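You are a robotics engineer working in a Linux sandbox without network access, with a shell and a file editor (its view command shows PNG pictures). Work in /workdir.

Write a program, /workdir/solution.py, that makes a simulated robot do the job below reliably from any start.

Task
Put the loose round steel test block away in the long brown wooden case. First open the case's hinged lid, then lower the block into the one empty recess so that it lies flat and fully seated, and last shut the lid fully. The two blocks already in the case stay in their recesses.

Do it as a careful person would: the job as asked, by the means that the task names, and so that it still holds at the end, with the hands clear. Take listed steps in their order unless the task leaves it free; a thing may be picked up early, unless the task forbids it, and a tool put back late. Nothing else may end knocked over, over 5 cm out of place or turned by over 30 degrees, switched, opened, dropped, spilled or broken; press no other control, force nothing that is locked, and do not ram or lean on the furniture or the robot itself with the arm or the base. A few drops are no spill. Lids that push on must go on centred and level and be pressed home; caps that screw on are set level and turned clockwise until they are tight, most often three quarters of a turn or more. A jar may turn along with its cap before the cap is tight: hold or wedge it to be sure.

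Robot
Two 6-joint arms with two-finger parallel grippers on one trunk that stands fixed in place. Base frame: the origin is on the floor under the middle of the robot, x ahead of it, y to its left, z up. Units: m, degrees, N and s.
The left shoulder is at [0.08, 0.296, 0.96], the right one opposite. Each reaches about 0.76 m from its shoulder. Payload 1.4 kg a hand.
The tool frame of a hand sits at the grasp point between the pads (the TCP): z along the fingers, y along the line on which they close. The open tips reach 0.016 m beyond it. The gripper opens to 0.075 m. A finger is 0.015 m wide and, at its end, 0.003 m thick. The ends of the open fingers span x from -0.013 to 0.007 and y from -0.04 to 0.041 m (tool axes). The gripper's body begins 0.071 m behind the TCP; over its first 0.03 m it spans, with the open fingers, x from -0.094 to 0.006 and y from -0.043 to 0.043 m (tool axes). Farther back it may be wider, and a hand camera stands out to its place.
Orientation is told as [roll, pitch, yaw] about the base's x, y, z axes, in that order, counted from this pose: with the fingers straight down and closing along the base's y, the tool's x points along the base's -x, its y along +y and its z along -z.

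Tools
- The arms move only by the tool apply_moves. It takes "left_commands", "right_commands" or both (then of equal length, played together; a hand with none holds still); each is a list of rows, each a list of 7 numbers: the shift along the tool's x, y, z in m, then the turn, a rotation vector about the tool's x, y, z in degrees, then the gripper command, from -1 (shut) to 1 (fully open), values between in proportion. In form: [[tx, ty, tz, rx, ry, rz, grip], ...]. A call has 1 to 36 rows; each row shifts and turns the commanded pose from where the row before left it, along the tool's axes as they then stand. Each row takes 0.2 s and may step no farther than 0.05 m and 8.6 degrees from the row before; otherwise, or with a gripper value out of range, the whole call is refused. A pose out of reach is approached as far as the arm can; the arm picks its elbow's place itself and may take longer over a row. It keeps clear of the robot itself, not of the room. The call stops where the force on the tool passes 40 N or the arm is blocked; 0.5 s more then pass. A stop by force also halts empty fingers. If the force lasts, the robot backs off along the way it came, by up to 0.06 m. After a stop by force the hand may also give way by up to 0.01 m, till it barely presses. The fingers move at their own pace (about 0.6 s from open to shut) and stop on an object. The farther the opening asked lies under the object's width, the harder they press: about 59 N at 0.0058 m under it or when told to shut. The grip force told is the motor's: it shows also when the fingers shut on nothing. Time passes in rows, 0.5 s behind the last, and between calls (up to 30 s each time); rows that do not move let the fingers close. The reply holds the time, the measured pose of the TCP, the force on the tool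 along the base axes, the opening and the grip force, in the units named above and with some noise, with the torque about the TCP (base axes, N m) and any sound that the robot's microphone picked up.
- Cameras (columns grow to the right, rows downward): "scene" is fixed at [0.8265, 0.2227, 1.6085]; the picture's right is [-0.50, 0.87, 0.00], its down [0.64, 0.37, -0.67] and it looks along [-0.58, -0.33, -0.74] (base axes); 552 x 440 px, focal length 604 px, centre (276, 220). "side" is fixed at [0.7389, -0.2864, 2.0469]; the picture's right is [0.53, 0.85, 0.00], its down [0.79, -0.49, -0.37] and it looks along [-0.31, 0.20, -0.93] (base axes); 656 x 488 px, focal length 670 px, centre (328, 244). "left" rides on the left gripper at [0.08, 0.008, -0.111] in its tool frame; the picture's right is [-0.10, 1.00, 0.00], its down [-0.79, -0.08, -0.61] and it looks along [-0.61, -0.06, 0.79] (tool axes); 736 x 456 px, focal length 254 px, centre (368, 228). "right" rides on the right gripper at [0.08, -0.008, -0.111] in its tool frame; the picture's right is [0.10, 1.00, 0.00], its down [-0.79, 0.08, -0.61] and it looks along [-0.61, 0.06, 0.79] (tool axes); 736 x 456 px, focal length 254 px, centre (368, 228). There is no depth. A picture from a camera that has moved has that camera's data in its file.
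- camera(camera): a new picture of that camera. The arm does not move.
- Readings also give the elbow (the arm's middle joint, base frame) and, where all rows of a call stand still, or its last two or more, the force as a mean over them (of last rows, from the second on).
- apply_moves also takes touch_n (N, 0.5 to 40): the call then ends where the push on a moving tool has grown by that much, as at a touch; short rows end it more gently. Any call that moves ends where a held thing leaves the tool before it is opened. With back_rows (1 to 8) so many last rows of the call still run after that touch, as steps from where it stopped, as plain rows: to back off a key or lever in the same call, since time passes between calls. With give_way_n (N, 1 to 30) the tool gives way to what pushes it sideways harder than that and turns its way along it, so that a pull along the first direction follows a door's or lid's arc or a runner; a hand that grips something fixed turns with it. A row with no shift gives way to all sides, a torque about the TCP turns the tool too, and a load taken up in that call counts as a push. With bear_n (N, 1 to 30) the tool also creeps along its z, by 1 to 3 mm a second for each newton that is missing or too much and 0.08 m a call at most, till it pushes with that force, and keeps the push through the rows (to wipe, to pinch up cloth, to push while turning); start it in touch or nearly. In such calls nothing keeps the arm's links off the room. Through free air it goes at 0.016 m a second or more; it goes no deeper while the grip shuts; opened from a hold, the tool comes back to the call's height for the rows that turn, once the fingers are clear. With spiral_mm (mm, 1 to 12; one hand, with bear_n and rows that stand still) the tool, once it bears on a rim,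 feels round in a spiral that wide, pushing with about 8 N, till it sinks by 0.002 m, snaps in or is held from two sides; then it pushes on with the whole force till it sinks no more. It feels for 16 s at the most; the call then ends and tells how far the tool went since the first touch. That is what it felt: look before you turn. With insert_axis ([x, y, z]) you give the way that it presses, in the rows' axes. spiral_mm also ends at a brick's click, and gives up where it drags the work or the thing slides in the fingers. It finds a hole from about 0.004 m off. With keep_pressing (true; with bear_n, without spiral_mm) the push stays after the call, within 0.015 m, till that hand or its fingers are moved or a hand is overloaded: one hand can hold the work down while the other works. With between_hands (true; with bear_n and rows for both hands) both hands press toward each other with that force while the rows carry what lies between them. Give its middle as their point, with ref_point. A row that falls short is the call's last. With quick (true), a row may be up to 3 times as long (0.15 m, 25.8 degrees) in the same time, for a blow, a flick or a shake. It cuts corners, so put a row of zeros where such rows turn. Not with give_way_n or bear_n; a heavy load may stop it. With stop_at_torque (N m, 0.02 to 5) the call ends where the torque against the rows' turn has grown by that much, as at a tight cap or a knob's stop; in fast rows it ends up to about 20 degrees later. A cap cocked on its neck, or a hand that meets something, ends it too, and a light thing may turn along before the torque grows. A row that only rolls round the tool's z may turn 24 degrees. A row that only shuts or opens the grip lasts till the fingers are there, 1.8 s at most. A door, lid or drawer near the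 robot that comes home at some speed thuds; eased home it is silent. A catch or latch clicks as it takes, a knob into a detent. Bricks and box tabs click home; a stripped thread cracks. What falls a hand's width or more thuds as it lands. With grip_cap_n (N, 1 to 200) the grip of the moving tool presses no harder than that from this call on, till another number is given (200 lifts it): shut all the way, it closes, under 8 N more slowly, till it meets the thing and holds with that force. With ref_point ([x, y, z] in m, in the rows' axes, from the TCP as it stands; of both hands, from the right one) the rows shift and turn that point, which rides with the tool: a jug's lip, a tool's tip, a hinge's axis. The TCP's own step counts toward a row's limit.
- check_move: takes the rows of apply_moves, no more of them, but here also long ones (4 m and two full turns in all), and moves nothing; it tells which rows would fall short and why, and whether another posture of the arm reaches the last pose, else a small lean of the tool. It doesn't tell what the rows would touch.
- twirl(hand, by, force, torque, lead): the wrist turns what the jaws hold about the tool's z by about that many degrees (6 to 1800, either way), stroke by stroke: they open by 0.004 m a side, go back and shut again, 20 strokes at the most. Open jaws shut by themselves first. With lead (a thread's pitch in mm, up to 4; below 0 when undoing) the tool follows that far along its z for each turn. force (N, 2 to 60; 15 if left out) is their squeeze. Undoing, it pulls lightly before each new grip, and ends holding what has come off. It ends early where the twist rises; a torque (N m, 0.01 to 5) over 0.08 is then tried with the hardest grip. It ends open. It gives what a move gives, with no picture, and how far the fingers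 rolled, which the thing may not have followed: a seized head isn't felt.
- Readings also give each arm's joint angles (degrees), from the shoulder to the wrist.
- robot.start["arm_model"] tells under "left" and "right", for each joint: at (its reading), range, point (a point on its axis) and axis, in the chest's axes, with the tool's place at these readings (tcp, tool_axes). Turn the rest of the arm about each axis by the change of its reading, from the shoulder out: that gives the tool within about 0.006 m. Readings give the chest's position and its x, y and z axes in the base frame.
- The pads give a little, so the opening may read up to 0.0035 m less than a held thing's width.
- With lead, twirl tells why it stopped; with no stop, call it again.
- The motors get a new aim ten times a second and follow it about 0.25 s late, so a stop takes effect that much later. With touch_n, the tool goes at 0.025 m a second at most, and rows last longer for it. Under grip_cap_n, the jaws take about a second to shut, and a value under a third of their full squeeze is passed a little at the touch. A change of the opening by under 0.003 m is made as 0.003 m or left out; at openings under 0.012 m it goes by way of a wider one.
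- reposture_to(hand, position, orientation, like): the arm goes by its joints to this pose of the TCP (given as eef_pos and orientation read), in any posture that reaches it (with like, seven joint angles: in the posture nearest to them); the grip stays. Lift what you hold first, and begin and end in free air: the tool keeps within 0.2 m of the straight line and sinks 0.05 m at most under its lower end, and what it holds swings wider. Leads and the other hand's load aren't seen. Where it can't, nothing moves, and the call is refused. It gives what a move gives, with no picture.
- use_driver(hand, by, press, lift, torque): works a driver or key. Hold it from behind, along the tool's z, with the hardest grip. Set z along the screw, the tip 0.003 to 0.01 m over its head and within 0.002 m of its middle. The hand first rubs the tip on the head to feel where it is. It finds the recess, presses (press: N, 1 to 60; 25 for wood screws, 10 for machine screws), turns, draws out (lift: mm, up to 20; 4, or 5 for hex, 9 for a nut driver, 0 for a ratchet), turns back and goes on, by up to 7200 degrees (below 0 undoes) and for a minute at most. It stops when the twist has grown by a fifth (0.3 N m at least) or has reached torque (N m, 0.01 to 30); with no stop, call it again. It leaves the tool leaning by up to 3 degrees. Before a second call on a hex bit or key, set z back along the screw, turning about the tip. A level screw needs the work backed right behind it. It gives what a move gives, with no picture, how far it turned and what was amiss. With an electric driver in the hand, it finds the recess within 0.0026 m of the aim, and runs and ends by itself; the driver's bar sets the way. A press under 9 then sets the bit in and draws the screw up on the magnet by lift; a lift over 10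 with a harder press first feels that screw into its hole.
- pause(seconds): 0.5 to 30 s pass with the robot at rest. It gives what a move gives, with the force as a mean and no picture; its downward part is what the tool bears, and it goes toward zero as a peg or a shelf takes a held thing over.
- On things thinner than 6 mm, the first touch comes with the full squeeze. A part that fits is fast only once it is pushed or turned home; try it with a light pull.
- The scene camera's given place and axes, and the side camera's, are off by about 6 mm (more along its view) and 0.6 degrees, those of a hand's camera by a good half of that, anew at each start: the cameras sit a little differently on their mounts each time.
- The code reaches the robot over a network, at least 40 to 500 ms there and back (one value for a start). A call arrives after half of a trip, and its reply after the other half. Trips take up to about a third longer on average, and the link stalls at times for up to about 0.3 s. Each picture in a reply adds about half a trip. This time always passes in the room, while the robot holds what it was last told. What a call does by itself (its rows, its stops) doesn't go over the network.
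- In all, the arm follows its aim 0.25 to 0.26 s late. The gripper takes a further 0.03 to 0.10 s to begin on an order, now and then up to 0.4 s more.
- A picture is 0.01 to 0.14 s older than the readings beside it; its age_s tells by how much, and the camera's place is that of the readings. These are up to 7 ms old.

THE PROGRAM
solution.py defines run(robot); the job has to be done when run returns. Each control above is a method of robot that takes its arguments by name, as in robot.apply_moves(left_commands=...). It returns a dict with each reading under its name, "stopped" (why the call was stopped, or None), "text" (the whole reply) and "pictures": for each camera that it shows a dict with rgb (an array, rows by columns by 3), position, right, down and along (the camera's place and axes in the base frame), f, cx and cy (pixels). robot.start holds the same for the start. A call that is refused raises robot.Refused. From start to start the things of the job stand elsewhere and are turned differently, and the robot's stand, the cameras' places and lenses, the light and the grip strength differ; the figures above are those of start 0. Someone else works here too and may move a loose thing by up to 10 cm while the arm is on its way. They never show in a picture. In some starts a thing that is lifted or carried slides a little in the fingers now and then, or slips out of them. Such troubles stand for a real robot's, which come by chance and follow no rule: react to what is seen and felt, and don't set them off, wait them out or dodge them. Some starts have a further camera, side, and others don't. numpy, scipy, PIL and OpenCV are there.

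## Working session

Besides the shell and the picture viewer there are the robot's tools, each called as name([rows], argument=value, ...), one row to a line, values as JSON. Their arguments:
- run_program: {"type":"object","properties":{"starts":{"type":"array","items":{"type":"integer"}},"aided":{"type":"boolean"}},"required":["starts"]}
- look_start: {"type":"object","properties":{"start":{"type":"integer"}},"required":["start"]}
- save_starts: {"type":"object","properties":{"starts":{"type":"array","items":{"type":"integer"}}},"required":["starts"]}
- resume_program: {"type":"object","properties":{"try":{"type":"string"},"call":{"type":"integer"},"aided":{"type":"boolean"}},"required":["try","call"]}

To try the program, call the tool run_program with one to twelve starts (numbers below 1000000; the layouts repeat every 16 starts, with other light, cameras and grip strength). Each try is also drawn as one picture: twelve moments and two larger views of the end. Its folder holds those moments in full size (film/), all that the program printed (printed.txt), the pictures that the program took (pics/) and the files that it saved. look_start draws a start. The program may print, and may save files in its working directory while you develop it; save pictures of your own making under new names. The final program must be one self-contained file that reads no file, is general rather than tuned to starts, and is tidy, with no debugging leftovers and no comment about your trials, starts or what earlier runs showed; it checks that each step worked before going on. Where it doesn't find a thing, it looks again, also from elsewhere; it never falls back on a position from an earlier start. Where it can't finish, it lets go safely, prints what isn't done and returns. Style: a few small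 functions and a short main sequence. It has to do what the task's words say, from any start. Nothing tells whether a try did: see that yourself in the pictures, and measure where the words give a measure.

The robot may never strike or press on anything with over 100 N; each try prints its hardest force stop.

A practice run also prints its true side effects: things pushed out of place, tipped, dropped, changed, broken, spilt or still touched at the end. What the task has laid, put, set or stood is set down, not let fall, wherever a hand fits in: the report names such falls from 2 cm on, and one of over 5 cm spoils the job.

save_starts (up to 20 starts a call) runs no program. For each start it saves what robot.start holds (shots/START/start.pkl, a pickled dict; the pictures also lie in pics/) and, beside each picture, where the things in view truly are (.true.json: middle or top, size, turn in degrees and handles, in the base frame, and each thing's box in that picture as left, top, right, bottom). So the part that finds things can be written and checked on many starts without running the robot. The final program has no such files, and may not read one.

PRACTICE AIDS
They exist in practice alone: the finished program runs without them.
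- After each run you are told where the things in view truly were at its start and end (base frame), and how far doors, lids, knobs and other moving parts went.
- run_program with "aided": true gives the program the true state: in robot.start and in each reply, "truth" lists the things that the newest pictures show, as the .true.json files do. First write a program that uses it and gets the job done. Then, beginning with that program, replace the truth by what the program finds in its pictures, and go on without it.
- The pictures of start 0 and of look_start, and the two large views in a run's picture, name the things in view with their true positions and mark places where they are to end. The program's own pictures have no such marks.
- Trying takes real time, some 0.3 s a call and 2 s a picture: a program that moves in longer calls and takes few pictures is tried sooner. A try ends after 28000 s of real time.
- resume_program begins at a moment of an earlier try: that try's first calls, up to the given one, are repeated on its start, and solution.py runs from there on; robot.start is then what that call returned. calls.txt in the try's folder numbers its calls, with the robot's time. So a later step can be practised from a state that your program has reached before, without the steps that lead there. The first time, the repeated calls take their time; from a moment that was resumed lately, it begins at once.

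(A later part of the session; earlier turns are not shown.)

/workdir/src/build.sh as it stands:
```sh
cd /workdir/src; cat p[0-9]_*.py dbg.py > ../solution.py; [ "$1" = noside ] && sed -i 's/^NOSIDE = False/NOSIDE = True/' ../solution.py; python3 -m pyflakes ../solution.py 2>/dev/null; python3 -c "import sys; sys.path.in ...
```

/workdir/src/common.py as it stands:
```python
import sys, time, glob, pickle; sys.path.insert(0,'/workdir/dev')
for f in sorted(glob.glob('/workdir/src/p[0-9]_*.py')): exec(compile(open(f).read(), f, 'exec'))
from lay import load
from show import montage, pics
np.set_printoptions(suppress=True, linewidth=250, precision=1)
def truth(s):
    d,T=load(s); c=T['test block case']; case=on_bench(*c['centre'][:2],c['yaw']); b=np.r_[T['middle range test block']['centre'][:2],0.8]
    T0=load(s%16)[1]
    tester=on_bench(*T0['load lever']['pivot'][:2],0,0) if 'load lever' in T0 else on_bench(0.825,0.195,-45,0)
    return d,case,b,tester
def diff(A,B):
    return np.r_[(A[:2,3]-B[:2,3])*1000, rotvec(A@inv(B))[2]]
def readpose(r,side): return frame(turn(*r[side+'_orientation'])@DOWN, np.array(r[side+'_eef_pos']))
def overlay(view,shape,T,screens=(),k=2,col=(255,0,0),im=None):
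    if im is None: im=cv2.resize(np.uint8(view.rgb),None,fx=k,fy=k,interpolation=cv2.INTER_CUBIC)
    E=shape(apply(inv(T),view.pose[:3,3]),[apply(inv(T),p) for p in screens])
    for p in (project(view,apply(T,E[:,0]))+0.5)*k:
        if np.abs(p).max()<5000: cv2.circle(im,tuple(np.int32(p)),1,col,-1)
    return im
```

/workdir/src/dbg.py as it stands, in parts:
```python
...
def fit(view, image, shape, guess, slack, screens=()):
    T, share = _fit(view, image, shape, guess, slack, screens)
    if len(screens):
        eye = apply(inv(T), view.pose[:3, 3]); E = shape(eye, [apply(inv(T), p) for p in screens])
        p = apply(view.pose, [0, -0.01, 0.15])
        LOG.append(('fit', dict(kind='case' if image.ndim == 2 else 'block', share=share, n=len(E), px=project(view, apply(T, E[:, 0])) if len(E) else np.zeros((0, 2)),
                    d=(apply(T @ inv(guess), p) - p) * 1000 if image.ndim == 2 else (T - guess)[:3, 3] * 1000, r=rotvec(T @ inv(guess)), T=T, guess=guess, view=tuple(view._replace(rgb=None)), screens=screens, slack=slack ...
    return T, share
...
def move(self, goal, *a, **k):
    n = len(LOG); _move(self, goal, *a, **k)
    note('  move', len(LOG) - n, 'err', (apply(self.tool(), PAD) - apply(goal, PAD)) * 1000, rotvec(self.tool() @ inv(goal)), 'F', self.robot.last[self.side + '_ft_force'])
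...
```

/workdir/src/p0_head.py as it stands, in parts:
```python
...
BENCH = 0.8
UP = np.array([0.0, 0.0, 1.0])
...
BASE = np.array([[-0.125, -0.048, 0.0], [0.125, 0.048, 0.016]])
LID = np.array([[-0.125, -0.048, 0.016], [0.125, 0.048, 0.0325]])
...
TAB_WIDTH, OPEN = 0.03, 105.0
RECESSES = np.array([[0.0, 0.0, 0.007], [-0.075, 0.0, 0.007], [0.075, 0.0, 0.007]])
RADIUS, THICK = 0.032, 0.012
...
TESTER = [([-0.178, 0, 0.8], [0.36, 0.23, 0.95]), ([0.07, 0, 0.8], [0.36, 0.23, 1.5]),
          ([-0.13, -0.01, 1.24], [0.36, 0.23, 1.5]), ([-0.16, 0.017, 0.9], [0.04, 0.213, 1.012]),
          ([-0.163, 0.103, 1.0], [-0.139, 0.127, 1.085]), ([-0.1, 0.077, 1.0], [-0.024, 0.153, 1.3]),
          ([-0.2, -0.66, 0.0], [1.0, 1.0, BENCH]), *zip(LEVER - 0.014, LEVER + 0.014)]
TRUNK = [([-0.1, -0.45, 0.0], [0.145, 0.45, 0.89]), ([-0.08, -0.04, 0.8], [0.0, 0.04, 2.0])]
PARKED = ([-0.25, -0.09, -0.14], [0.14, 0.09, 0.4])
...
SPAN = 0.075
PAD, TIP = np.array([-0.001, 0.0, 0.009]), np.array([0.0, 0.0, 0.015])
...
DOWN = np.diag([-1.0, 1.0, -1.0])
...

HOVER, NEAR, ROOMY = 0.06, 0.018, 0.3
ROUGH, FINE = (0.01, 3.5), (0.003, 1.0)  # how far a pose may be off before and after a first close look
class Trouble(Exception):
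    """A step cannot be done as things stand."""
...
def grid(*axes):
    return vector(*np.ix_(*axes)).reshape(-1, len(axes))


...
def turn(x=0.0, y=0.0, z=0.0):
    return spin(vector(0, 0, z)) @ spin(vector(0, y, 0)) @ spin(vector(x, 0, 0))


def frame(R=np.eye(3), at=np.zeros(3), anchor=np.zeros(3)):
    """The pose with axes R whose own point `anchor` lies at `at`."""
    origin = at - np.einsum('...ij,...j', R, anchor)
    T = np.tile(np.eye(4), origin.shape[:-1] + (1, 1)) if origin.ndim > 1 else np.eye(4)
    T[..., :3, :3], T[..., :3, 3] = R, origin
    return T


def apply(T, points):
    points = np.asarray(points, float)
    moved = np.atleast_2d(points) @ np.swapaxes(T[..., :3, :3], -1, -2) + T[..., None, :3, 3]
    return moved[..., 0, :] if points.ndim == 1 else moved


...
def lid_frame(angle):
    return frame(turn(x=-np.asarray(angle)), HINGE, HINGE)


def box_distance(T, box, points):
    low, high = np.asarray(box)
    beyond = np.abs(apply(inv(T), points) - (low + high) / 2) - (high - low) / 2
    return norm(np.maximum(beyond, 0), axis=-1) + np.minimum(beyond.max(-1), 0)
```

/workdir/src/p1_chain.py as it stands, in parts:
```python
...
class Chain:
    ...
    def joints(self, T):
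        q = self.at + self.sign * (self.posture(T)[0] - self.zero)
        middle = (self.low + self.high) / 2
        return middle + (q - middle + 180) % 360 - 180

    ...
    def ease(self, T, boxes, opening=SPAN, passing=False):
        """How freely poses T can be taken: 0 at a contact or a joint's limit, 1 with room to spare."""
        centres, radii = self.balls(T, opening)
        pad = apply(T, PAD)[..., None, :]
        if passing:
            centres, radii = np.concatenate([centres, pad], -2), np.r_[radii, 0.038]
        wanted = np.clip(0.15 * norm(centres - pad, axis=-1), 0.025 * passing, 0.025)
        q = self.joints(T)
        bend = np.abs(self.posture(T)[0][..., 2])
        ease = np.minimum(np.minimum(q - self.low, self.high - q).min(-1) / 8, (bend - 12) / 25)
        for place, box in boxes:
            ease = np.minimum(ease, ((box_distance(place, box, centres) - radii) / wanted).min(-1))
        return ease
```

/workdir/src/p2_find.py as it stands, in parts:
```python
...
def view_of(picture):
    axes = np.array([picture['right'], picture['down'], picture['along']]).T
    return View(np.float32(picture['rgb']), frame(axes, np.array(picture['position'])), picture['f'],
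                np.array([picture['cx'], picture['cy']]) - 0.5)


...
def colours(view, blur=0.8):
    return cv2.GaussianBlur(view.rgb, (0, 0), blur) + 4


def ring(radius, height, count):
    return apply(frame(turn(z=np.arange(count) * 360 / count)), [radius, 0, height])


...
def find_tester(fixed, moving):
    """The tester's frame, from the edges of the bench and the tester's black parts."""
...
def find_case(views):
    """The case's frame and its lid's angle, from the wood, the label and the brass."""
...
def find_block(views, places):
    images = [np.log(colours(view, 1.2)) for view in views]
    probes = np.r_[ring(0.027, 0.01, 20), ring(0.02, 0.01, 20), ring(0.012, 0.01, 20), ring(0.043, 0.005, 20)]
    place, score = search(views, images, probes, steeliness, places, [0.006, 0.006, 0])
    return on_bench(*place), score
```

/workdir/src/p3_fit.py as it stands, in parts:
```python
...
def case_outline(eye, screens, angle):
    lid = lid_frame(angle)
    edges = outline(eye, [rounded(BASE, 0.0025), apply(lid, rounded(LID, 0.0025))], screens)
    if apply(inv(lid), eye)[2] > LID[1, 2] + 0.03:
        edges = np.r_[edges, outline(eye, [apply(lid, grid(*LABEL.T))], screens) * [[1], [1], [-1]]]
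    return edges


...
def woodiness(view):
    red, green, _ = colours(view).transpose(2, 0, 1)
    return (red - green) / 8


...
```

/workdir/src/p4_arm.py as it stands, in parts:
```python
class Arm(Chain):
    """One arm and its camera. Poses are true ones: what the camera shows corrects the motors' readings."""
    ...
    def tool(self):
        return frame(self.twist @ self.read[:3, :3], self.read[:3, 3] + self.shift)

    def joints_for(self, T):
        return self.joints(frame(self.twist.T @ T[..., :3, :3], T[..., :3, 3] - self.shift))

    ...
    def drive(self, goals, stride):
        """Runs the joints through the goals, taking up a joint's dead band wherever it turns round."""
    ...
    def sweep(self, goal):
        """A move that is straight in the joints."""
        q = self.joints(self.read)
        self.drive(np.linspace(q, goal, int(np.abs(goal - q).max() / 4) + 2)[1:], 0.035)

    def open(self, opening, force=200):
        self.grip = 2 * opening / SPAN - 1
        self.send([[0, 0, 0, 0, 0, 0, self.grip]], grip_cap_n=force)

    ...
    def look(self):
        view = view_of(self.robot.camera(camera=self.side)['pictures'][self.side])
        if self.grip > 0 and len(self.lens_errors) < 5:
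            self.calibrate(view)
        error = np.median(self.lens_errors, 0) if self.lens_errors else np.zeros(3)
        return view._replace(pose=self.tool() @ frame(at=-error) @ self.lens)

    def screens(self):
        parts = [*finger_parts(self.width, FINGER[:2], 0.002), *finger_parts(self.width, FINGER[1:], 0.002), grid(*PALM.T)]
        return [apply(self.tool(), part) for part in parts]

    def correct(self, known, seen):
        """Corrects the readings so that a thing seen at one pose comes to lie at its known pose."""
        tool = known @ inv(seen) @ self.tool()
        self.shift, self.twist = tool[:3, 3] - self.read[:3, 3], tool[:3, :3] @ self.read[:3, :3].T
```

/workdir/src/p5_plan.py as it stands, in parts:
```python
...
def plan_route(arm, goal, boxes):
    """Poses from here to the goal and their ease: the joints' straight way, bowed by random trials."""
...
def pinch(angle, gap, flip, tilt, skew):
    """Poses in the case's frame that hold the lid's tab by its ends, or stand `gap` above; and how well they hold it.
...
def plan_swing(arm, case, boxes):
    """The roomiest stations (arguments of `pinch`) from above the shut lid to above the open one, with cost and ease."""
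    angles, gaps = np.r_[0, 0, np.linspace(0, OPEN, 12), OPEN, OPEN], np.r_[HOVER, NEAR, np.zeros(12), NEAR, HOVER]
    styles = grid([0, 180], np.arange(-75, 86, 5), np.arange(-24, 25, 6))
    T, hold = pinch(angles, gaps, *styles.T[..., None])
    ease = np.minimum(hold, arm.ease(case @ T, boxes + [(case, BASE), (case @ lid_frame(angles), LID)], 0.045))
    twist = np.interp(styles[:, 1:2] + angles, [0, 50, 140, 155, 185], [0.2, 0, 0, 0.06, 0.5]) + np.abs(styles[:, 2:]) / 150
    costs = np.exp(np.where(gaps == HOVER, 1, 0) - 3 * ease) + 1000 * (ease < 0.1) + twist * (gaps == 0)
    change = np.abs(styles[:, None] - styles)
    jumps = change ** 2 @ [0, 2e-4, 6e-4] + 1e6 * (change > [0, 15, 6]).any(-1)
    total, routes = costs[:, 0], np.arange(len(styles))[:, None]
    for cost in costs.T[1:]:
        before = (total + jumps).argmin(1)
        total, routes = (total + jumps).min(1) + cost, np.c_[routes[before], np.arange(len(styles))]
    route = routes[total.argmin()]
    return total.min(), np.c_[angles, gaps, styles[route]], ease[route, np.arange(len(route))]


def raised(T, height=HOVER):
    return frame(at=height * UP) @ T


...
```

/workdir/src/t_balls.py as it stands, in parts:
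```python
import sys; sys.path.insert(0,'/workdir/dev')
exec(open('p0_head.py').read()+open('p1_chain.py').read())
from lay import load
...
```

View /workdir/my/rep.png

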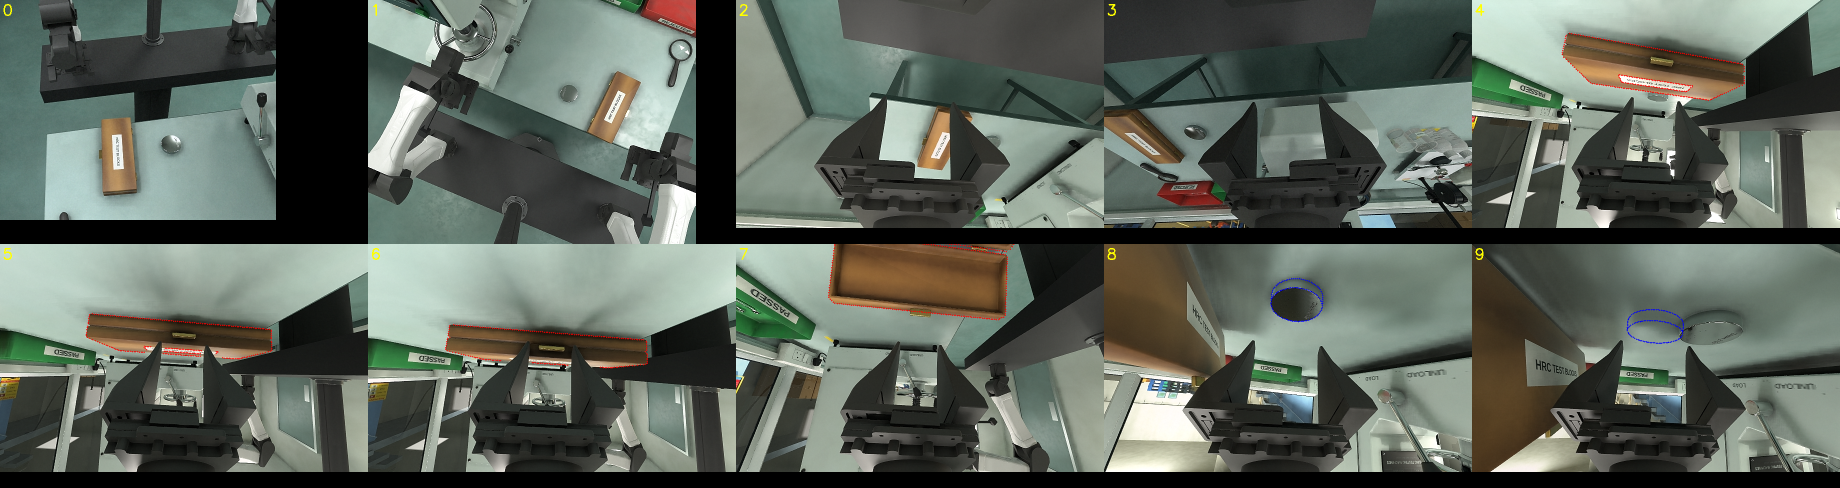

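```bash
cd /workdir/src; cp p5_plan.py /workdir/dev/p5_old.py; cp p6_job.py /workdir/dev/p6_old.py; python3 - <<'E'
s=open('p0_head.py').read()
s=s.replace("HOVER, NEAR, ROOMY = 0.06, 0.018, 0.3","HOVER, LIFT, NEAR, ROOMY = 0.06, 0.04, 0.018, 0.4")
s=s.replace("LABEL = ","WALLS = np.array([[-0.122, -0.045, -1.0], [0.122, 0.045, 1.0]])\nLABEL = ",1)
open('p0_head.py','w').write(s)

s=open('p1_chain.py').read()
s=s.replace("centres, radii = np.concatenate([centres, pad], -2), np.r_[radii, 0.038]","centres, radii = np.concatenate([centres, pad + ring(0.024, -0.003, 6)], -2), np.r_[radii, [0.012] * 6]")
open('p1_chain.py','w').write(s)

s=open('p5_plan.py').read()
s=s[:s.index('def raised')]
s=s.replace("+ np.abs(styles[:, 2:]) / 150\n","+ np.abs(styles) @ [[1e-4], [0], [1 / 150]]\n")
s+='''def raised(T, height):
    return frame(at=height * UP) @ T


def best_grasps(bench, arm, feet, angle):
    """For each tilt of the hand and each place where the block may stand: the roomiest grasp and its ease."""
    tilts, headings = np.array([0, 10, 20, 30, 35, 40, 45, 50])[:, None, None], np.arange(0, 360, 10)
    height = 0.0015 + 0.01 * np.sin(np.radians(tilts + 45))
    T = frame(turn(y=-tilts, z=headings) @ DOWN, feet[:, None] + height[..., None] * UP, PAD)
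    boxes = bench.boxes(arm, angle)
    tips = apply(inv(bench.case) @ T, PAD + grid([-0.007, 0.007], [-0.039, 0.039], [0]))
    gaps = [norm((tips - recess)[..., :2], axis=-1) - RADIUS for recess in bench.taken()]
    gap = np.min([np.abs(box_distance(np.eye(4), WALLS, tips)) - 0.003, *gaps], axis=(0, -1))
    ease = np.min([arm.ease(T, boxes, 0.07), arm.ease(raised(T, LIFT), boxes), 0.2 + gap / 0.008], axis=0)
    best = ease.argmax(2)[..., None]
    return np.take_along_axis(T, best[..., None, None], 2)[:, :, 0], np.minimum(ease.max(2), 1) - tilts[..., 0] / 500


Carry = namedtuple('Carry', 'ease arm pick place goal')


def plan_carries(bench, foot, goals, angle):
    """For each goal, the roomiest way to carry the block there from `foot`, level, with the lid at that angle."""
    options = []
    for arm in bench.arms:
        for T, ease in zip(*best_grasps(bench, arm, np.r_[[foot], goals], angle)):
            options.append([Carry(min(ease[0], ease[i]), arm, T[0], T[i], goal) for i, goal in enumerate(goals, 1)])
    return [max(ways, key=lambda way: way.ease) for ways in zip(*options)]


def plan_carry(bench, angle):
    """The block's next trip: into the recess, or to a free spot from which that is easier."""
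    foot, recess = bench.block[:3, 3], apply(bench.case, bench.recess)
    direct = plan_carries(bench, foot, [recess], OPEN)[0]
    if direct.ease > ROOMY:
        return direct
    spots = bench.spots(0.05, 0.07)
    spots = spots[np.argsort(norm(spots - foot, axis=1))[:16]]
    relays = [there._replace(ease=min(there.ease, onward.ease) - norm(there.goal - foot))
              for there, onward in zip(plan_carries(bench, foot, spots, angle), plan_carries(bench, recess, spots, OPEN))]
    return max([direct, *relays], key=lambda way: way.ease)
'''
open('p5_plan.py','w').write(s)
E
cat > p6_job.py <<'E'


# ---------------------------------------------------------------- the job

class Bench:
    """The robot's arms and what is known of the things in front of them."""

    def __init__(self, robot):
        self.robot, self.arms = robot, [Arm(robot, side) for side in ('right', 'left')]
        self.tester = self.case = self.angle = self.block = None
        self.recess, self.seated = RECESSES[0], False

    def boxes(self, arm, angle=None):
        """What the arm has to keep off; with the lid's angle, the case too."""
        boxes = [(self.tester, box) for box in TESTER] + [(np.eye(4), box) for box in TRUNK]
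        boxes += [(frame(at=other.home[:3, 3]), PARKED) for other in self.arms if other is not arm]
        return boxes if angle is None else boxes + [(self.case, BASE), (self.case @ lid_frame(angle), LID)]

    def taken(self):
        return RECESSES[(RECESSES != self.recess).any(1)]

    def spots(self, step, margin):
        """Places on the free part of the bench, at least `margin` from its edges, the tester and the case."""
        spots = apply(self.tester, grid(np.arange(margin - 0.19, 0.25, step), np.arange(margin - 0.65, -margin, step), [BENCH]))
        return spots[box_distance(self.case, BASE, spots) > margin]


def travel(bench, arm, goal):
    """Takes the hand to the goal by a free way."""
    route, ease = plan_route(arm, goal, bench.boxes(arm, bench.angle))
    if ease.min() < min(ease[0], ease[-1], ROOMY) - 0.25:
        raise Trouble(f'no free way for the {arm.side} arm')
    arm.drive(arm.joints_for(route[1:]), 0.03)


def withdraw(bench):
    """Lets go, lifts the hands clear and parks them."""
    for arm in bench.arms:
        if norm((arm.read - arm.home)[:3, 3]) > 0.06:
            if arm.grip < 0:
                arm.open(np.clip(arm.width + 0.012, 0.045, SPAN))
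            arm.move(raised(arm.tool(), np.clip(BENCH + HOVER + 0.02 - arm.tool()[2, 3], 0.01, HOVER)), within=0.009)
            arm.drive(arm.joints_for(plan_route(arm, arm.home, bench.boxes(arm, bench.angle))[0][1:]), 0.03)


def draw_in(arm):
    """Parks an arm before the bench is known: first toward its shoulder, then round."""
    now, home = arm.joints(arm.read), arm.joints(arm.home)
    arm.sweep(np.r_[now[0], home[1:5], now[5]])
    arm.sweep(home)


def survey(bench):
    """Finds the tester, the case and the loose block."""
    names = [name for name in bench.robot.start['pictures'] if name not in ('left', 'right')]
    fixed = [view_of(bench.robot.camera(camera=name)['pictures'][name]) for name in names]
    if bench.tester is None:
        bench.tester, score = find_tester(fixed, [arm.look() for arm in bench.arms])
    bench.case, bench.angle, score = find_case(fixed)
    if bench.angle and not bench.seated:
        bench.block, score = find_block(fixed, bench.spots(0.006, 0.01) * [1, 1, 0])
        if score < 0.4:
            raise Trouble('the block is not to be seen')


def sight_case(bench, arm, angle, slack):
    view = arm.look()
    seen, share = fit(view, woodiness(view), lambda *args: case_outline(*args, angle), bench.case, slack, arm.screens())
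    if share < 0.4:
        raise Trouble('the case does not show as expected')
    arm.correct(bench.case, seen)
    return view._replace(pose=bench.case @ inv(seen) @ view.pose)


def block_in(view, arm, guess, slack):
    seen, share = fit(view, np.log(colours(view)) / 0.1, block_outline, guess, slack, arm.screens())
    if share < 0.4:
        raise Trouble('the block does not show as expected')
    return seen


def swing_lid(bench, angle):
    """Pinches the lid's tab by its ends and carries it round, open or shut."""
    plans = [(*plan_swing(arm, bench.case, bench.boxes(arm)), arm) for arm in bench.arms]
    _, stations, ease, arm = min(plans, key=lambda plan: plan[0])
    if ease.min() < 0.1:
        raise Trouble("no arm can work the lid's tab")
    stations = stations if angle else stations[::-1]

    def at(stage):
        return bench.case @ pinch(*(np.interp(stage, np.arange(len(column)), column) for column in stations.T))[0]

    arm.open(0.05)
    travel(bench, arm, at(0))
    for stage, slack in ((1, ROUGH), (2, FINE), (2, FINE)):
        sight_case(bench, arm, bench.angle, slack)
        arm.move(at(stage), within=0.001)
    arm.open(0, force=14)
    if abs(arm.width - TAB_WIDTH) > 0.005:
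        raise Trouble("the fingers missed the lid's tab")
    stages = np.r_[np.linspace(2.5, 11.5, 19), np.arange(11.6, 12.5 if angle else 13.05, 0.1)]
    arm.drive(arm.joints_for(at(stages)), 0.012)
    bench.angle = angle
    arm.open(0.045)
    for stage in (14, 15):
        arm.move(at(stage), within=0.01)
    sight_case(bench, arm, angle, FINE)


def holds_block(arm):
    return arm.grip < 0 and abs(arm.width - 2 * RADIUS) < 0.006


def pick_up(bench, arm, grasp):
    """Closes in on the block by sight and grips it by its rim."""
    arm.open(SPAN)
    travel(bench, arm, raised(grasp, HOVER))
    for height, slack in ((NEAR, ROUGH), (0, FINE), (0, FINE)):
        arm.correct(bench.block, block_in(arm.look(), arm, bench.block, slack))
        arm.move(raised(grasp, height))
    arm.open(0)
    if not holds_block(arm):
        raise Trouble('the fingers missed the block')


def set_down(arm, pose):
    """Lowers the block till it is borne, lets go and lifts the hand."""
    arm.move(raised(pose, 0.006), within=0.001)
    for depth in np.arange(-0.002, 0.03, 0.004):
        arm.drive(arm.joints_for(raised(pose, -depth)[None]), 0.002)
        if (arm.tool() - pose)[2, 3] + depth > 0.003:
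            break
    arm.open(0.071)
    arm.move(raised(pose, LIFT), within=0.01)


def line_up(bench, arm, place, held):
    """Brings the block close over the recess by sight; returns the hand's pose that seats it."""
    for height, slack in ((0.025, ROUGH), (0.012, FINE)):
        view = sight_case(bench, arm, OPEN, slack)
        held = inv(arm.tool()) @ block_in(view, arm, arm.tool() @ held, FINE)
        place = frame(place[:3, :3], apply(bench.case, bench.recess), held[:3, 3])
        arm.move(raised(place, height))
    return place


def carry_block(bench):
    """Takes the block to its recess, or one stage of the way, and checks how it lies."""
    ease, arm, pick, place, goal = plan_carry(bench, bench.angle)
    if ease < 0.05:
        raise Trouble('no arm can take the block')
    last = box_distance(bench.case, BASE, goal) < 0
    pick_up(bench, arm, pick)
    try:
        arm.move(raised(pick, LIFT), within=0.01)
        travel(bench, arm, raised(place, LIFT))
        set_down(arm, line_up(bench, arm, place, inv(pick) @ bench.block) if last else place)
    except Trouble:
        if holds_block(arm):
            arm.move(raised(arm.tool(), NEAR), within=0.01)
            travel(bench, arm, raised(pick, LIFT))
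            set_down(arm, pick)
        raise
    if last:
        bench.block = block_in(sight_case(bench, arm, OPEN, FINE), arm, frame(at=goal), FINE)
        bench.seated = norm(bench.block[:3, 3] - goal) < 0.005


def run(robot):
    bench = Bench(robot)
    for arm in bench.arms:
        draw_in(arm)
    for _ in range(8):
        try:
            withdraw(bench)
            survey(bench)
            if bench.seated and not bench.angle:
                return
            if bench.seated or not bench.angle:
                swing_lid(bench, OPEN - bench.angle)
            else:
                carry_block(bench)
        except Trouble as trouble:
            print(trouble)
    print('Not done')
E
cat t_plan.py; sed -i "s/^_wrap('plan_route'.*/&\n_wrap('plan_carry', lambda a, r: (r.arm.side, round(r.ease, 2), r.goal * 1000, 'tilt', round(np.degrees(np.arccos(-r.pick[2, 2])))))\n_wrap('plan_swing', lambda a, r: (a[0].side, round(r[0], 2), round(r[2].min(), 2)))/" dbg.py
cat > t_carry.py <<'E'
exec(open('common.py').read())
class R: pass
for s in map(int,sys.argv[1:]):
    d,case,b,tester=truth(s); t=time.time(); r=R(); r.start=d
    W=Bench(r); W.case,W.tester,W.block,W.angle=case,tester,frame(at=b),OPEN
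    c=plan_carry(W,OPEN); t=time.time()-t
    a=c.arm; e1=plan_route(a,raised(c.pick,HOVER),W.boxes(a,OPEN))[1] if 0 else 0
    a.read=a.home; e1=plan_route(a,raised(c.pick,HOVER),W.boxes(a,OPEN))[1]
    a.read=raised(c.pick,LIFT); ro,e2=plan_route(a,raised(c.place,LIFT),W.boxes(a,OPEN))
    print(s,a.side,round(c.ease,2),'goal',c.goal*1000,'tilt',round(np.degrees(np.arccos(-c.pick[2,2]))),'routes %.2f %.2f|%.2f %.2f %.2f'%(e1.min(),e1[-1],e2[0],e2.min(),e2[-1]),'top %.0f'%((apply(ro,PAD)[:,2].max()-.8115)*1000),round(t,1))
E
(python3 t_carry.py 0 1 2 3 4 5 6 7 > o1.txt 2>&1 &  python3 t_carry.py 8 9 10 11 12 13 14 15 > o2.txt 2>&1; wait); cat o1.txt o2.txt
```

```text
exec(open('common.py').read())
class R: pass
class B:
    def boxes(self,arm,angle=None):
        other=[a for a in self.arms if a is not arm][0]
        b=[(self.tester,x) for x in TESTER]+[(np.eye(4),x) for x in TRUNK]+[(frame(at=other.home[:3,3]),PARKED)]
        return b if angle is None else b+[(self.case,BASE),(self.case@lid_frame(angle),LID)]
np.set_printoptions(precision=2)
for s in range(int(sys.argv[1]),16,2):
    d,case,b,tester=truth(s); t=time.time(); r=R(); r.start=d
    W=B(); W.case,W.tester=case,tester; W.arms=[Arm(r,x) for x in ('right','left')]
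    (c,st,e),arm=min(((plan_swing(a,case,W.boxes(a)),a) for a in W.arms),key=lambda p:p[0][0])
    C=plan_carries(W,b,apply(case,RECESSES[:1]),OPEN)[0]
    def route(arm,a,g,ang):
        arm.read=a; T,e=plan_route(arm,g,W.boxes(arm,ang)); q=arm.joints(T)
        return f'{e[0]:.1f}/{e.min():.1f}/{e[-1]:.1f}(z{T[:,2,3].max()-.8:.2f},dq{np.abs(np.diff(q,axis=0)).max():.0f})'
    P=case@pinch(*st.T)[0]
    print(s,arm.side[0],round(c,2),round(e,2),int(st[0,2]),st[:,3].astype(int),st[[0,1,5,8],4].astype(int),'|',C.arm.side[0],round(C.ease,2),round(np.degrees(np.arccos(-C.pick[2,2]))),
      route(arm,arm.home,P[0],0),route(C.arm,P[-1] if C.arm is arm else C.arm.home,raised(C.pick),OPEN),route(C.arm,raised(C.pick),raised(C.place),OPEN),route(arm,raised(C.place) if C.arm is arm else arm.home,P[-1],OPEN),round(time.time()-t))
0 right 0.92 goal [ 433. -206.  807.] tilt 40 routes 0.87 2.26|1.46 0.98 0.98 top 143 0.3
1 right 0.91 goal [569. -37. 807.] tilt 45 routes 0.87 2.26|1.46 0.91 0.91 top 48 0.2
2 left 0.62 goal [ 487. -131.  807.] tilt 45 routes 0.87 2.26|1.46 0.71 0.71 top 47 0.2
3 right 0.92 goal [492. -15. 807.] tilt 40 routes 0.87 2.26|1.46 0.92 0.92 top 61 0.2
4 left 0.91 goal [582. 173. 807.] tilt 45 routes 0.87 2.13|1.46 0.95 0.95 top 53 0.2
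5 left 0.91 goal [631.  15. 807.] tilt 45 routes 0.87 2.23|1.46 0.90 0.90 top 61 0.3
6 right 0.91 goal [602. -68. 807.] tilt 45 routes 0.86 2.26|1.46 0.90 0.90 top 63 0.2
7 right 0.83 goal [ 422. -196.  807.] tilt 45 routes 0.51 0.51|0.43 0.43 0.99 top 151 0.2
8 right 0.91 goal [578. -47. 807.] tilt 45 routes 0.87 2.26|1.46 0.92 0.92 top 56 0.3
9 right 0.57 goal [ 517. -150.  807.] tilt 0 routes 0.81 0.81|0.58 0.58 0.98 top 105 0.3
10 right 0.91 goal [ 553. -110.  807.] tilt 45 routes 0.80 2.17|1.46 0.90 0.90 top 147 0.2
11 left 0.92 goal [555.  15. 807.] tilt 40 routes 0.87 2.26|1.46 1.00 1.00 top 53 0.2
12 right 0.91 goal [550. -14. 807.] tilt 45 routes 0.87 2.26|1.46 1.00 1.00 top 59 0.3
13 left 0.58 goal [420. 105. 800.] tilt 45 routes 0.39 0.39|0.60 0.60 0.85 top 61 3.2
14 left 0.92 goal [507. -49. 807.] tilt 40 routes 0.87 2.26|1.46 1.00 1.00 top 47 0.2
15 right 0.92 goal [576.  32. 807.] tilt 40 routes 0.87 2.26|1.46 0.90 0.90 top 62 0.2
```

```bash
cd /workdir/src; sh build.sh
```

```text
(no output)
```

run_program(starts=[0,2,3,4,5,7,9,10,13,14])

```text
start 0: the program ran to its end; ended at 228 s after 122 calls; force stops 0; side effects: block case is still touched; picture: runs/018_start0/film.png
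truly, at the start (base frame, m): block case lid middle [0.433, -0.206, 0.828], turned to -0.0 degrees (shut 0.0, open 105.0); middle range test block middle [0.406, 0.053, 0.806], turned -10.0 degrees; block case top [0.433, -0.206, 0.807], turned -6.0 degrees; load lever middle [0.466, 0.261, 0.942], turned to -0.0 degrees (shut 0.0, open 60.0); handwheel middle [0.425, 0.4, 1.009], turned to -0.0 degrees (shut -1350.0, open 1560.0); anvil middle [0.428, 0.4, 1.129], slid to -0.0 (shut -0.03, open 0.035); test block case middle [0.433, -0.206, 0.808], turned -6.0 degrees; load dial middle [0.45, 0.272, 1.41], turned to 60.0 degrees (shut -60.0, open 60.0)
truly, at the end (base frame, m): block case lid middle [0.44, -0.131, 0.861], turned to 105.0 degrees (shut 0.0, open 105.0); middle range test block middle [0.406, 0.053, 0.806], turned -10.0 degrees; block case top [0.433, -0.204, 0.807], turned -6.0 degrees; test block case middle [0.433, -0.204, 0.808], turned -6.0 degrees; high range test block middle [0.508, -0.203, 0.813], turned -6.0 degrees; low range test block middle [0.36, -0.188, 0.813], turned -6.0 degrees; handwheel middle [0.425, 0.4, 1.009], turned to -0.0 degrees (shut -1350.0, open 1560.0); load lever middle [0.466, 0.261, 0.942], turned to -0.0 degrees (shut 0.0, open 60.0); magnifying glass middle [0.67, -0.33, 0.809], turned 5.0 degrees; anvil middle [0.428, 0.4, 1.129], slid to -0.0 (shut -0.03, open 0.035)
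truly, parts that move: block case lid turns from 0 (shut) to 105 (open) degrees: -0 at the start, -0 to 105 on the way, 105 at the end; load lever turns from 0 (shut) to 60 (open) degrees: -0 at the start, -0 to -0 on the way, -0 at the end; handwheel turns from -1350 (shut) to 1560 (open) degrees: -0 at the start, -0 to -0 on the way, -0 at the end; anvil slides from -30 (shut) to 35 (open) mm: -0 at the start, -0 to -0 on the way, -0 at the end; load dial turns from -60 (shut) to 60 (open) degrees: 60 at the start, 60 to 60 on the way, 60 at the end
the case does not show as expected
the case does not show as expected
the case does not show as expected
the case does not show as expected
the case does not show as expected
the fingers missed the lid's tab
the fingers missed the lid's tab
Not done
t 227.5

start 2: the program ran to its end; ended at 154 s after 70 calls; force stops 0; side effects: none; picture: runs/018_start2/film.png
truly, at the start (base frame, m): block case lid middle [0.488, -0.13, 0.828], turned to -0.0 degrees (shut 0.0, open 105.0); middle range test block middle [0.581, 0.139, 0.806], turned 115.0 degrees; block case top [0.487, -0.131, 0.807], turned 130.0 degrees; test block case middle [0.487, -0.131, 0.808], turned 130.0 degrees; magnifying glass middle [0.531, -0.346, 0.809], turned -40.0 degrees
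truly, at the end (base frame, m): block case lid middle [0.43, -0.178, 0.861], turned to 105.0 degrees (shut 0.0, open 105.0); middle range test block middle [0.486, -0.129, 0.813], turned 68.0 degrees; block case top [0.487, -0.131, 0.807], turned 130.0 degrees; high range test block middle [0.439, -0.073, 0.813], turned 130.0 degrees; test block case middle [0.487, -0.131, 0.808], turned 130.0 degrees; low range test block middle [0.535, -0.188, 0.813], turned 130.0 degrees; magnifying glass middle [0.531, -0.346, 0.809], turned -40.0 degrees
truly, parts that move: block case lid turns from 0 (shut) to 105 (open) degrees: -0 at the start, -0 to 105 on the way, 105 at the end; load lever turns from 0 (shut) to 60 (open) degrees: -0 at the start, -0 to -0 on the way, -0 at the end; handwheel turns from -1350 (shut) to 1560 (open) degrees: -0 at the start, -0 to -0 on the way, -0 at the end
the left arm stopped: out of reach
the left arm stopped: out of reach
no arm can take the block
no arm can take the block
no arm can take the block
no arm can take the block
no arm can take the block
Not done
t 133.1

start 3: the program ran to its end; ended at 144 s after 78 calls; force stops 0; side effects: none; picture: runs/018_start3/film.png
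truly, at the start (base frame, m): block case lid middle [0.492, -0.015, 0.828], turned to -0.0 degrees (shut 0.0, open 105.0); middle range test block middle [0.36, -0.046, 0.806], turned 9.0 degrees; block case top [0.492, -0.015, 0.807], turned -103.0 degrees; load lever middle [0.466, 0.161, 0.942], turned to -0.0 degrees (shut 0.0, open 60.0); handwheel middle [0.424, 0.3, 1.009], turned to -0.0 degrees (shut -1350.0, open 1560.0); anvil middle [0.428, 0.3, 1.129], slid to -0.0 (shut -0.03, open 0.035); test block case middle [0.492, -0.015, 0.808], turned -103.0 degrees; load dial middle [0.45, 0.172, 1.41], turned to 60.0 degrees (shut -60.0, open 60.0)
truly, at the end (base frame, m): block case lid middle [0.564, -0.032, 0.861], turned to 105.0 degrees (shut 0.0, open 105.0); middle range test block middle [0.502, -0.011, 0.813], turned 43.0 degrees; block case top [0.492, -0.015, 0.807], turned -103.0 degrees; handwheel middle [0.424, 0.3, 1.009], turned to -0.0 degrees (shut -1350.0, open 1560.0); anvil middle [0.428, 0.3, 1.129], slid to -0.0 (shut -0.03, open 0.035); load lever middle [0.466, 0.161, 0.942], turned to -0.0 degrees (shut 0.0, open 60.0); high range test block middle [0.475, -0.088, 0.813], turned -103.0 degrees; low range test block middle [0.509, 0.058, 0.813], turned -103.0 degrees; test block case middle [0.492, -0.015, 0.808], turned -103.0 degrees
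truly, parts that move: block case lid turns from 0 (shut) to 105 (open) degrees: -0 at the start, -0 to 105 on the way, 105 at the end; load lever turns from 0 (shut) to 60 (open) degrees: -0 at the start, -0 to -0 on the way, -0 at the end; handwheel turns from -1350 (shut) to 1560 (open) degrees: -0 at the start, -0 to -0 on the way, -0 at the end; anvil slides from -30 (shut) to 35 (open) mm: -0 at the start, -0 to -0 on the way, -0 at the end; load dial turns from -60 (shut) to 60 (open) degrees: 60 at the start, 60 to 60 on the way, 60 at the end
the fingers missed the block
t 143.3

start 4: the program ran to its end; ended at 245 s after 112 calls; force stops 0; side effects: none; picture: runs/018_start4/film.png
truly, at the start (base frame, m): block case lid middle [0.582, 0.173, 0.828], turned to -0.0 degrees (shut 0.0, open 105.0); middle range test block middle [0.358, 0.079, 0.806], turned 68.0 degrees; block case top [0.582, 0.173, 0.807], turned -70.0 degrees; load lever middle [0.466, 0.311, 0.942], turned to -0.0 degrees (shut 0.0, open 60.0); handwheel middle [0.424, 0.45, 1.009], turned to -0.0 degrees (shut -1350.0, open 1560.0); anvil middle [0.428, 0.45, 1.129], slid to -0.0 (shut -0.03, open 0.035); magnifying glass middle [0.67, -0.169, 0.809], turned 5.0 degrees; test block case middle [0.582, 0.173, 0.808], turned -70.0 degrees
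truly, at the end (base frame, m): block case lid middle [0.651, 0.198, 0.861], turned to 105.0 degrees (shut 0.0, open 105.0); middle range test block middle [0.358, 0.079, 0.806], turned 68.0 degrees; block case top [0.582, 0.173, 0.807], turned -70.0 degrees; test block case middle [0.582, 0.173, 0.808], turned -70.0 degrees; high range test block middle [0.608, 0.102, 0.813], turned -70.0 degrees; low range test block middle [0.556, 0.243, 0.813], turned -70.0 degrees; load lever middle [0.466, 0.311, 0.942], turned to -0.0 degrees (shut 0.0, open 60.0); magnifying glass middle [0.67, -0.169, 0.809], turned 5.0 degrees; handwheel middle [0.424, 0.45, 1.009], turned to -0.0 degrees (shut -1350.0, open 1560.0); pass tray middle [0.89, 0.181, 0.83], turned -90.0 degrees; spanner middle [0.915, 0.163, 0.808], turned -90.0 degrees; anvil middle [0.428, 0.45, 1.129], slid to -0.0 (shut -0.03, open 0.035); spanner middle [0.955, 0.165, 0.807], turned -90.0 degrees; reject tray middle [0.89, -0.109, 0.83], turned -90.0 degrees
truly, parts that move: block case lid turns from 0 (shut) to 105 (open) degrees: -0 at the start, -0 to 105 on the way, 105 at the end; load lever turns from 0 (shut) to 60 (open) degrees: -0 at the start, -0 to -0 on the way, -0 at the end; handwheel turns from -1350 (shut) to 1560 (open) degrees: -0 at the start, -0 to -0 on the way, -0 at the end; anvil slides from -30 (shut) to 35 (open) mm: -0 at the start, -0 to -0 on the way, -0 at the end
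the fingers missed the lid's tab
the case does not show as expected
the case does not show as expected
the case does not show as expected
the case does not show as expected
the case does not show as expected
the case does not show as expected
Not done
t 244.3

start 5: the program ran to its end; ended at 232 s after 125 calls; force stops 0; side effects: none; picture: runs/018_start5/film.png
truly, at the start (base frame, m): block case lid middle [0.631, 0.015, 0.828], turned to -0.0 degrees (shut 0.0, open 105.0); middle range test block middle [0.441, -0.043, 0.806], turned 119.0 degrees; block case top [0.631, 0.015, 0.807], turned -143.0 degrees; load lever middle [0.516, 0.211, 0.942], turned to -0.0 degrees (shut 0.0, open 60.0); handwheel middle [0.475, 0.35, 1.009], turned to -0.0 degrees (shut -1350.0, open 1560.0); anvil middle [0.478, 0.35, 1.129], slid to -0.0 (shut -0.03, open 0.035); hardness tester power switch middle [0.378, 0.293, 1.371], turned to 10.0 degrees (shut -10.0, open 10.0); test block case middle [0.631, 0.015, 0.808], turned -143.0 degrees
truly, at the end (base frame, m): block case lid middle [0.679, -0.044, 0.861], turned to 105.0 degrees (shut 0.0, open 105.0); middle range test block middle [0.639, 0.015, 0.813], turned 89.0 degrees; block case top [0.633, 0.014, 0.807], turned -142.0 degrees; handwheel middle [0.475, 0.35, 1.009], turned to -0.0 degrees (shut -1350.0, open 1560.0); anvil middle [0.478, 0.35, 1.129], slid to -0.0 (shut -0.03, open 0.035); load lever middle [0.516, 0.211, 0.942], turned to -0.0 degrees (shut 0.0, open 60.0); hardness tester power switch middle [0.378, 0.293, 1.371], turned to 10.0 degrees (shut -10.0, open 10.0)
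truly, parts that move: block case lid turns from 0 (shut) to 105 (open) degrees: -0 at the start, -0 to 105 on the way, 105 at the end; load lever turns from 0 (shut) to 60 (open) degrees: -0 at the start, -0 to -0 on the way, -0 at the end; handwheel turns from -1350 (shut) to 1560 (open) degrees: -0 at the start, -0 to -0 on the way, -0 at the end; anvil slides from -30 (shut) to 35 (open) mm: -0 at the start, -0 to -0 on the way, -0 at the end; hardness tester power switch turns from -10 (shut) to 10 (open) degrees: 10 at the start, 10 to 10 on the way, 10 at the end
the left arm stopped: stopped in row 9 (left hand): the held thing left the tool; the commanded pose is now the measured one
the block does not show as expected
the block does not show as expected
t 232.1

start 7: the program ran to its end; ended at 194 s after 102 calls; force stops 0; side effects: none; picture: runs/018_start7/film.png
truly, at the start (base frame, m): block case lid middle [0.422, -0.196, 0.828], turned to -0.0 degrees (shut 0.0, open 105.0); middle range test block middle [0.409, -0.025, 0.806], turned -176.0 degrees; block case top [0.422, -0.196, 0.807], turned -4.0 degrees; handwheel middle [0.425, 0.35, 1.009], turned to -0.0 degrees (shut -1350.0, open 1560.0); anvil middle [0.428, 0.35, 1.129], slid to -0.0 (shut -0.03, open 0.035); test block case middle [0.422, -0.196, 0.808], turned -4.0 degrees; load lever middle [0.466, 0.211, 0.942], turned to -0.0 degrees (shut 0.0, open 60.0); waste beaker middle [0.485, 0.654, 0.831], turned -140.0 degrees; hardness tester power switch middle [0.328, 0.293, 1.371], turned to 10.0 degrees (shut -10.0, open 10.0); water beaker middle [0.491, 0.716, 0.831], turned -138.0 degrees; bottle cap middle [0.497, 0.77, 0.888], turned -98.0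 degrees; chrome electrolyte bottle middle [0.497, 0.77, 0.847], turned -98.0 degrees
truly, at the end (base frame, m): block case lid middle [0.427, -0.122, 0.861], turned to 105.0 degrees (shut 0.0, open 105.0); middle range test block middle [0.409, -0.025, 0.806], turned -176.0 degrees; block case top [0.421, -0.196, 0.807], turned -4.0 degrees; test block case middle [0.421, -0.196, 0.808], turned -4.0 degrees; low range test block middle [0.347, -0.191, 0.813], turned -4.0 degrees; high range test block middle [0.496, -0.201, 0.813], turned -4.0 degrees; handwheel middle [0.425, 0.35, 1.009], turned to -0.0 degrees (shut -1350.0, open 1560.0); anvil middle [0.428, 0.35, 1.129], slid to -0.0 (shut -0.03, open 0.035); load lever middle [0.466, 0.211, 0.942], turned to -0.0 degrees (shut 0.0, open 60.0); magnifying glass middle [0.67, -0.357, 0.809], turned 5.0 degrees; hardness tester power switch middle [0.328, 0.293, 1.371], turned to 10.0 degrees (shut -10.0, open 10.0)
truly, parts that move: block case lid turns from 0 (shut) to 105 (open) degrees: -0 at the start, -0 to 105 on the way, 105 at the end; handwheel turns from -1350 (shut) to 1560 (open) degrees: -0 at the start, -0 to -0 on the way, -0 at the end; anvil slides from -30 (shut) to 35 (open) mm: -0 at the start, -0 to -0 on the way, -0 at the end; load lever turns from 0 (shut) to 60 (open) degrees: -0 at the start, -0 to -0 on the way, -0 at the end; hardness tester power switch turns from -10 (shut) to 10 (open) degrees: 10 at the start, 10 to 10 on the way, 10 at the end
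the case does not show as expected
the case does not show as expected
the case does not show as expected
the case does not show as expected
the case does not show as expected
the case does not show as expected
the case does not show as expected
Not done
t 193.8

start 9: the program ran to its end; ended at 212 s after 103 calls; force stops 0; side effects: none; picture: runs/018_start9/film.png
truly, at the start (base frame, m): block case lid middle [0.517, -0.151, 0.828], turned to -0.0 degrees (shut 0.0, open 105.0); middle range test block middle [0.418, 0.01, 0.806], turned 40.0 degrees; block case top [0.517, -0.15, 0.807], turned 0.0 degrees; load lever middle [0.466, 0.261, 0.942], turned to -0.0 degrees (shut 0.0, open 60.0); handwheel middle [0.425, 0.4, 1.009], turned to -0.0 degrees (shut -1350.0, open 1560.0); anvil middle [0.428, 0.4, 1.129], slid to -0.0 (shut -0.03, open 0.035); test block case middle [0.517, -0.15, 0.808], turned 0.0 degrees
truly, at the end (base frame, m): block case lid middle [0.517, -0.076, 0.861], turned to 105.0 degrees (shut 0.0, open 105.0); middle range test block middle [0.517, -0.147, 0.813], turned 81.0 degrees; block case top [0.517, -0.15, 0.807], turned 0.0 degrees; handwheel middle [0.425, 0.4, 1.009], turned to -0.0 degrees (shut -1350.0, open 1560.0); load lever middle [0.466, 0.261, 0.942], turned to -0.0 degrees (shut 0.0, open 60.0); anvil middle [0.428, 0.4, 1.129], slid to -0.0 (shut -0.03, open 0.035); low range test block middle [0.442, -0.15, 0.813], turned 0.0 degrees; test block case middle [0.517, -0.15, 0.808], turned 0.0 degrees
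truly, parts that move: block case lid turns from 0 (shut) to 105 (open) degrees: -0 at the start, -0 to 105 on the way, 105 at the end; load lever turns from 0 (shut) to 60 (open) degrees: -0 at the start, -0 to -0 on the way, -0 at the end; handwheel turns from -1350 (shut) to 1560 (open) degrees: -0 at the start, -0 to -0 on the way, -0 at the end; anvil slides from -30 (shut) to 35 (open) mm: -0 at the start, -0 to -0 on the way, -0 at the end; diamond indenter slides from 0 (shut) to 5 (open) mm: -0 at the start, -0 to -0 on the way, -0 at the end
the fingers missed the lid's tab
the case does not show as expected
t 210.8

start 10: the program ran to its end; ended at 165 s after 75 calls; force stops 0; side effects: none; picture: runs/018_start10/film.png
truly, at the start (base frame, m): block case lid middle [0.553, -0.11, 0.828], turned to -0.0 degrees (shut 0.0, open 105.0); middle range test block middle [0.454, 0.065, 0.806], turned -63.0 degrees; block case top [0.553, -0.11, 0.807], turned 25.0 degrees; handwheel middle [0.475, 0.35, 1.009], turned to -0.0 degrees (shut -1350.0, open 1560.0); anvil middle [0.478, 0.35, 1.129], slid to -0.0 (shut -0.03, open 0.035); load lever middle [0.516, 0.211, 0.942], turned to -0.0 degrees (shut 0.0, open 60.0); test block case middle [0.553, -0.11, 0.808], turned 25.0 degrees
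truly, at the end (base frame, m): block case lid middle [0.529, -0.038, 0.861], turned to 105.0 degrees (shut 0.0, open 105.0); middle range test block middle [0.454, 0.065, 0.806], turned -63.0 degrees; block case top [0.558, -0.106, 0.807], turned 23.0 degrees; load lever middle [0.516, 0.211, 0.942], turned to -0.0 degrees (shut 0.0, open 60.0); handwheel middle [0.475, 0.35, 1.009], turned to -0.0 degrees (shut -1350.0, open 1560.0); low range test block middle [0.489, -0.137, 0.813], turned 24.0 degrees; test block case middle [0.558, -0.106, 0.808], turned 23.0 degrees; anvil middle [0.478, 0.35, 1.129], slid to -0.0 (shut -0.03, open 0.035); high range test block middle [0.626, -0.077, 0.813], turned 23.0 degrees
truly, parts that move: block case lid turns from 0 (shut) to 105 (open) degrees: -0 at the start, -0 to 105 on the way, 105 at the end; handwheel turns from -1350 (shut) to 1560 (open) degrees: -0 at the start, -0 to -0 on the way, -0 at the end; anvil slides from -30 (shut) to 35 (open) mm: -0 at the start, -0 to -0 on the way, -0 at the end; load lever turns from 0 (shut) to 60 (open) degrees: -0 at the start, -0 to -0 on the way, -0 at the end
the right arm stopped: stopped in row 36 (right hand): the held thing left the tool; the commanded pose is now the measured one
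the block does not show as expected
the block does not show as expected
the block does not show as expected
the block does not show as expected
the block does not show as expected
the block does not show as expected
the block does not show as expected
Not done
t 164.6

start 13: the program ran to its end; ended at 237 s after 121 calls; force stops 0; side effects: none; picture: runs/018_start13/film.png
truly, at the start (base frame, m): block case lid middle [0.524, -0.083, 0.828], turned to -0.0 degrees (shut 0.0, open 105.0); middle range test block middle [0.431, 0.053, 0.806], turned 9.0 degrees; block case top [0.524, -0.082, 0.807], turned -6.0 degrees; load lever middle [0.466, 0.261, 0.942], turned to -0.0 degrees (shut 0.0, open 60.0); handwheel middle [0.425, 0.4, 1.009], turned to -0.0 degrees (shut -1350.0, open 1560.0); anvil middle [0.428, 0.4, 1.129], slid to -0.0 (shut -0.03, open 0.035); test block case middle [0.524, -0.082, 0.808], turned -6.0 degrees
truly, at the end (base frame, m): block case lid middle [0.532, -0.009, 0.861], turned to 105.0 degrees (shut 0.0, open 105.0); middle range test block middle [0.485, 0.065, 0.806], turned 110.0 degrees; block case top [0.524, -0.082, 0.807], turned -6.0 degrees; test block case middle [0.524, -0.082, 0.808], turned -6.0 degrees; high range test block middle [0.598, -0.09, 0.813], turned -6.0 degrees; low range test block middle [0.449, -0.074, 0.813], turned -6.0 degrees; handwheel middle [0.425, 0.4, 1.009], turned to -0.0 degrees (shut -1350.0, open 1560.0); magnifying glass middle [0.718, -0.27, 0.809], turned 5.0 degrees; load lever middle [0.466, 0.261, 0.942], turned to -0.0 degrees (shut 0.0, open 60.0); anvil middle [0.428, 0.4, 1.129], slid to -0.0 (shut -0.03, open 0.035); reject tray middle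 [0.938, -0.21, 0.83], turned -90.0 degrees
truly, parts that move: block case lid turns from 0 (shut) to 105 (open) degrees: -0 at the start, -0 to 105 on the way, 105 at the end; load lever turns from 0 (shut) to 60 (open) degrees: -0 at the start, -0 to -0 on the way, -0 at the end; handwheel turns from -1350 (shut) to 1560 (open) degrees: -0 at the start, -0 to -0 on the way, -0 at the end; anvil slides from -30 (shut) to 35 (open) mm: -0 at the start, -0 to -0 on the way, -0 at the end
the fingers missed the lid's tab
the block does not show as expected
the block does not show as expected
the case does not show as expected
the case does not show as expected
the case does not show as expected
Not done
t 236.4

start 14: the program ran to its end; ended at 303 s after 172 calls; force stops 0; side effects: none; picture: runs/018_start14/film.png
truly, at the start (base frame, m): block case lid middle [0.507, -0.049, 0.828], turned to -0.0 degrees (shut 0.0, open 105.0); middle range test block middle [0.442, 0.158, 0.806], turned -87.0 degrees; block case top [0.507, -0.049, 0.807], turned 177.0 degrees; load lever middle [0.516, 0.311, 0.942], turned to -0.0 degrees (shut 0.0, open 60.0); handwheel middle [0.475, 0.45, 1.009], turned to -0.0 degrees (shut -1350.0, open 1560.0); test block case middle [0.507, -0.049, 0.808], turned 177.0 degrees; anvil middle [0.478, 0.45, 1.129], slid to -0.0 (shut -0.03, open 0.035)
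truly, at the end (base frame, m): block case lid middle [0.503, -0.123, 0.861], turned to 105.0 degrees (shut 0.0, open 105.0); middle range test block middle [0.442, 0.158, 0.806], turned -87.0 degrees; block case top [0.507, -0.049, 0.807], turned 177.0 degrees; test block case middle [0.507, -0.049, 0.808], turned 177.0 degrees; low range test block middle [0.582, -0.053, 0.813], turned 177.0 degrees; high range test block middle [0.432, -0.046, 0.813], turned 177.0 degrees; load lever middle [0.516, 0.311, 0.942], turned to -0.0 degrees (shut 0.0, open 60.0); magnifying glass middle [0.756, -0.22, 0.809], turned 5.0 degrees
truly, parts that move: block case lid turns from 0 (shut) to 105 (open) degrees: -0 at the start, -0 to 105 on the way, 105 at the end; load lever turns from 0 (shut) to 60 (open) degrees: -0 at the start, -0 to -0 on the way, -0 at the end; handwheel turns from -1350 (shut) to 1560 (open) degrees: -0 at the start, -0 to -0 on the way, -0 at the end; anvil slides from -30 (shut) to 35 (open) mm: -0 at the start, -0 to -0 on the way, -0 at the end
the fingers missed the lid's tab
the fingers missed the lid's tab
the fingers missed the lid's tab
the fingers missed the lid's tab
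the fingers missed the lid's tab
the fingers missed the lid's tab
the fingers missed the lid's tab
Not done
t 303.1
```

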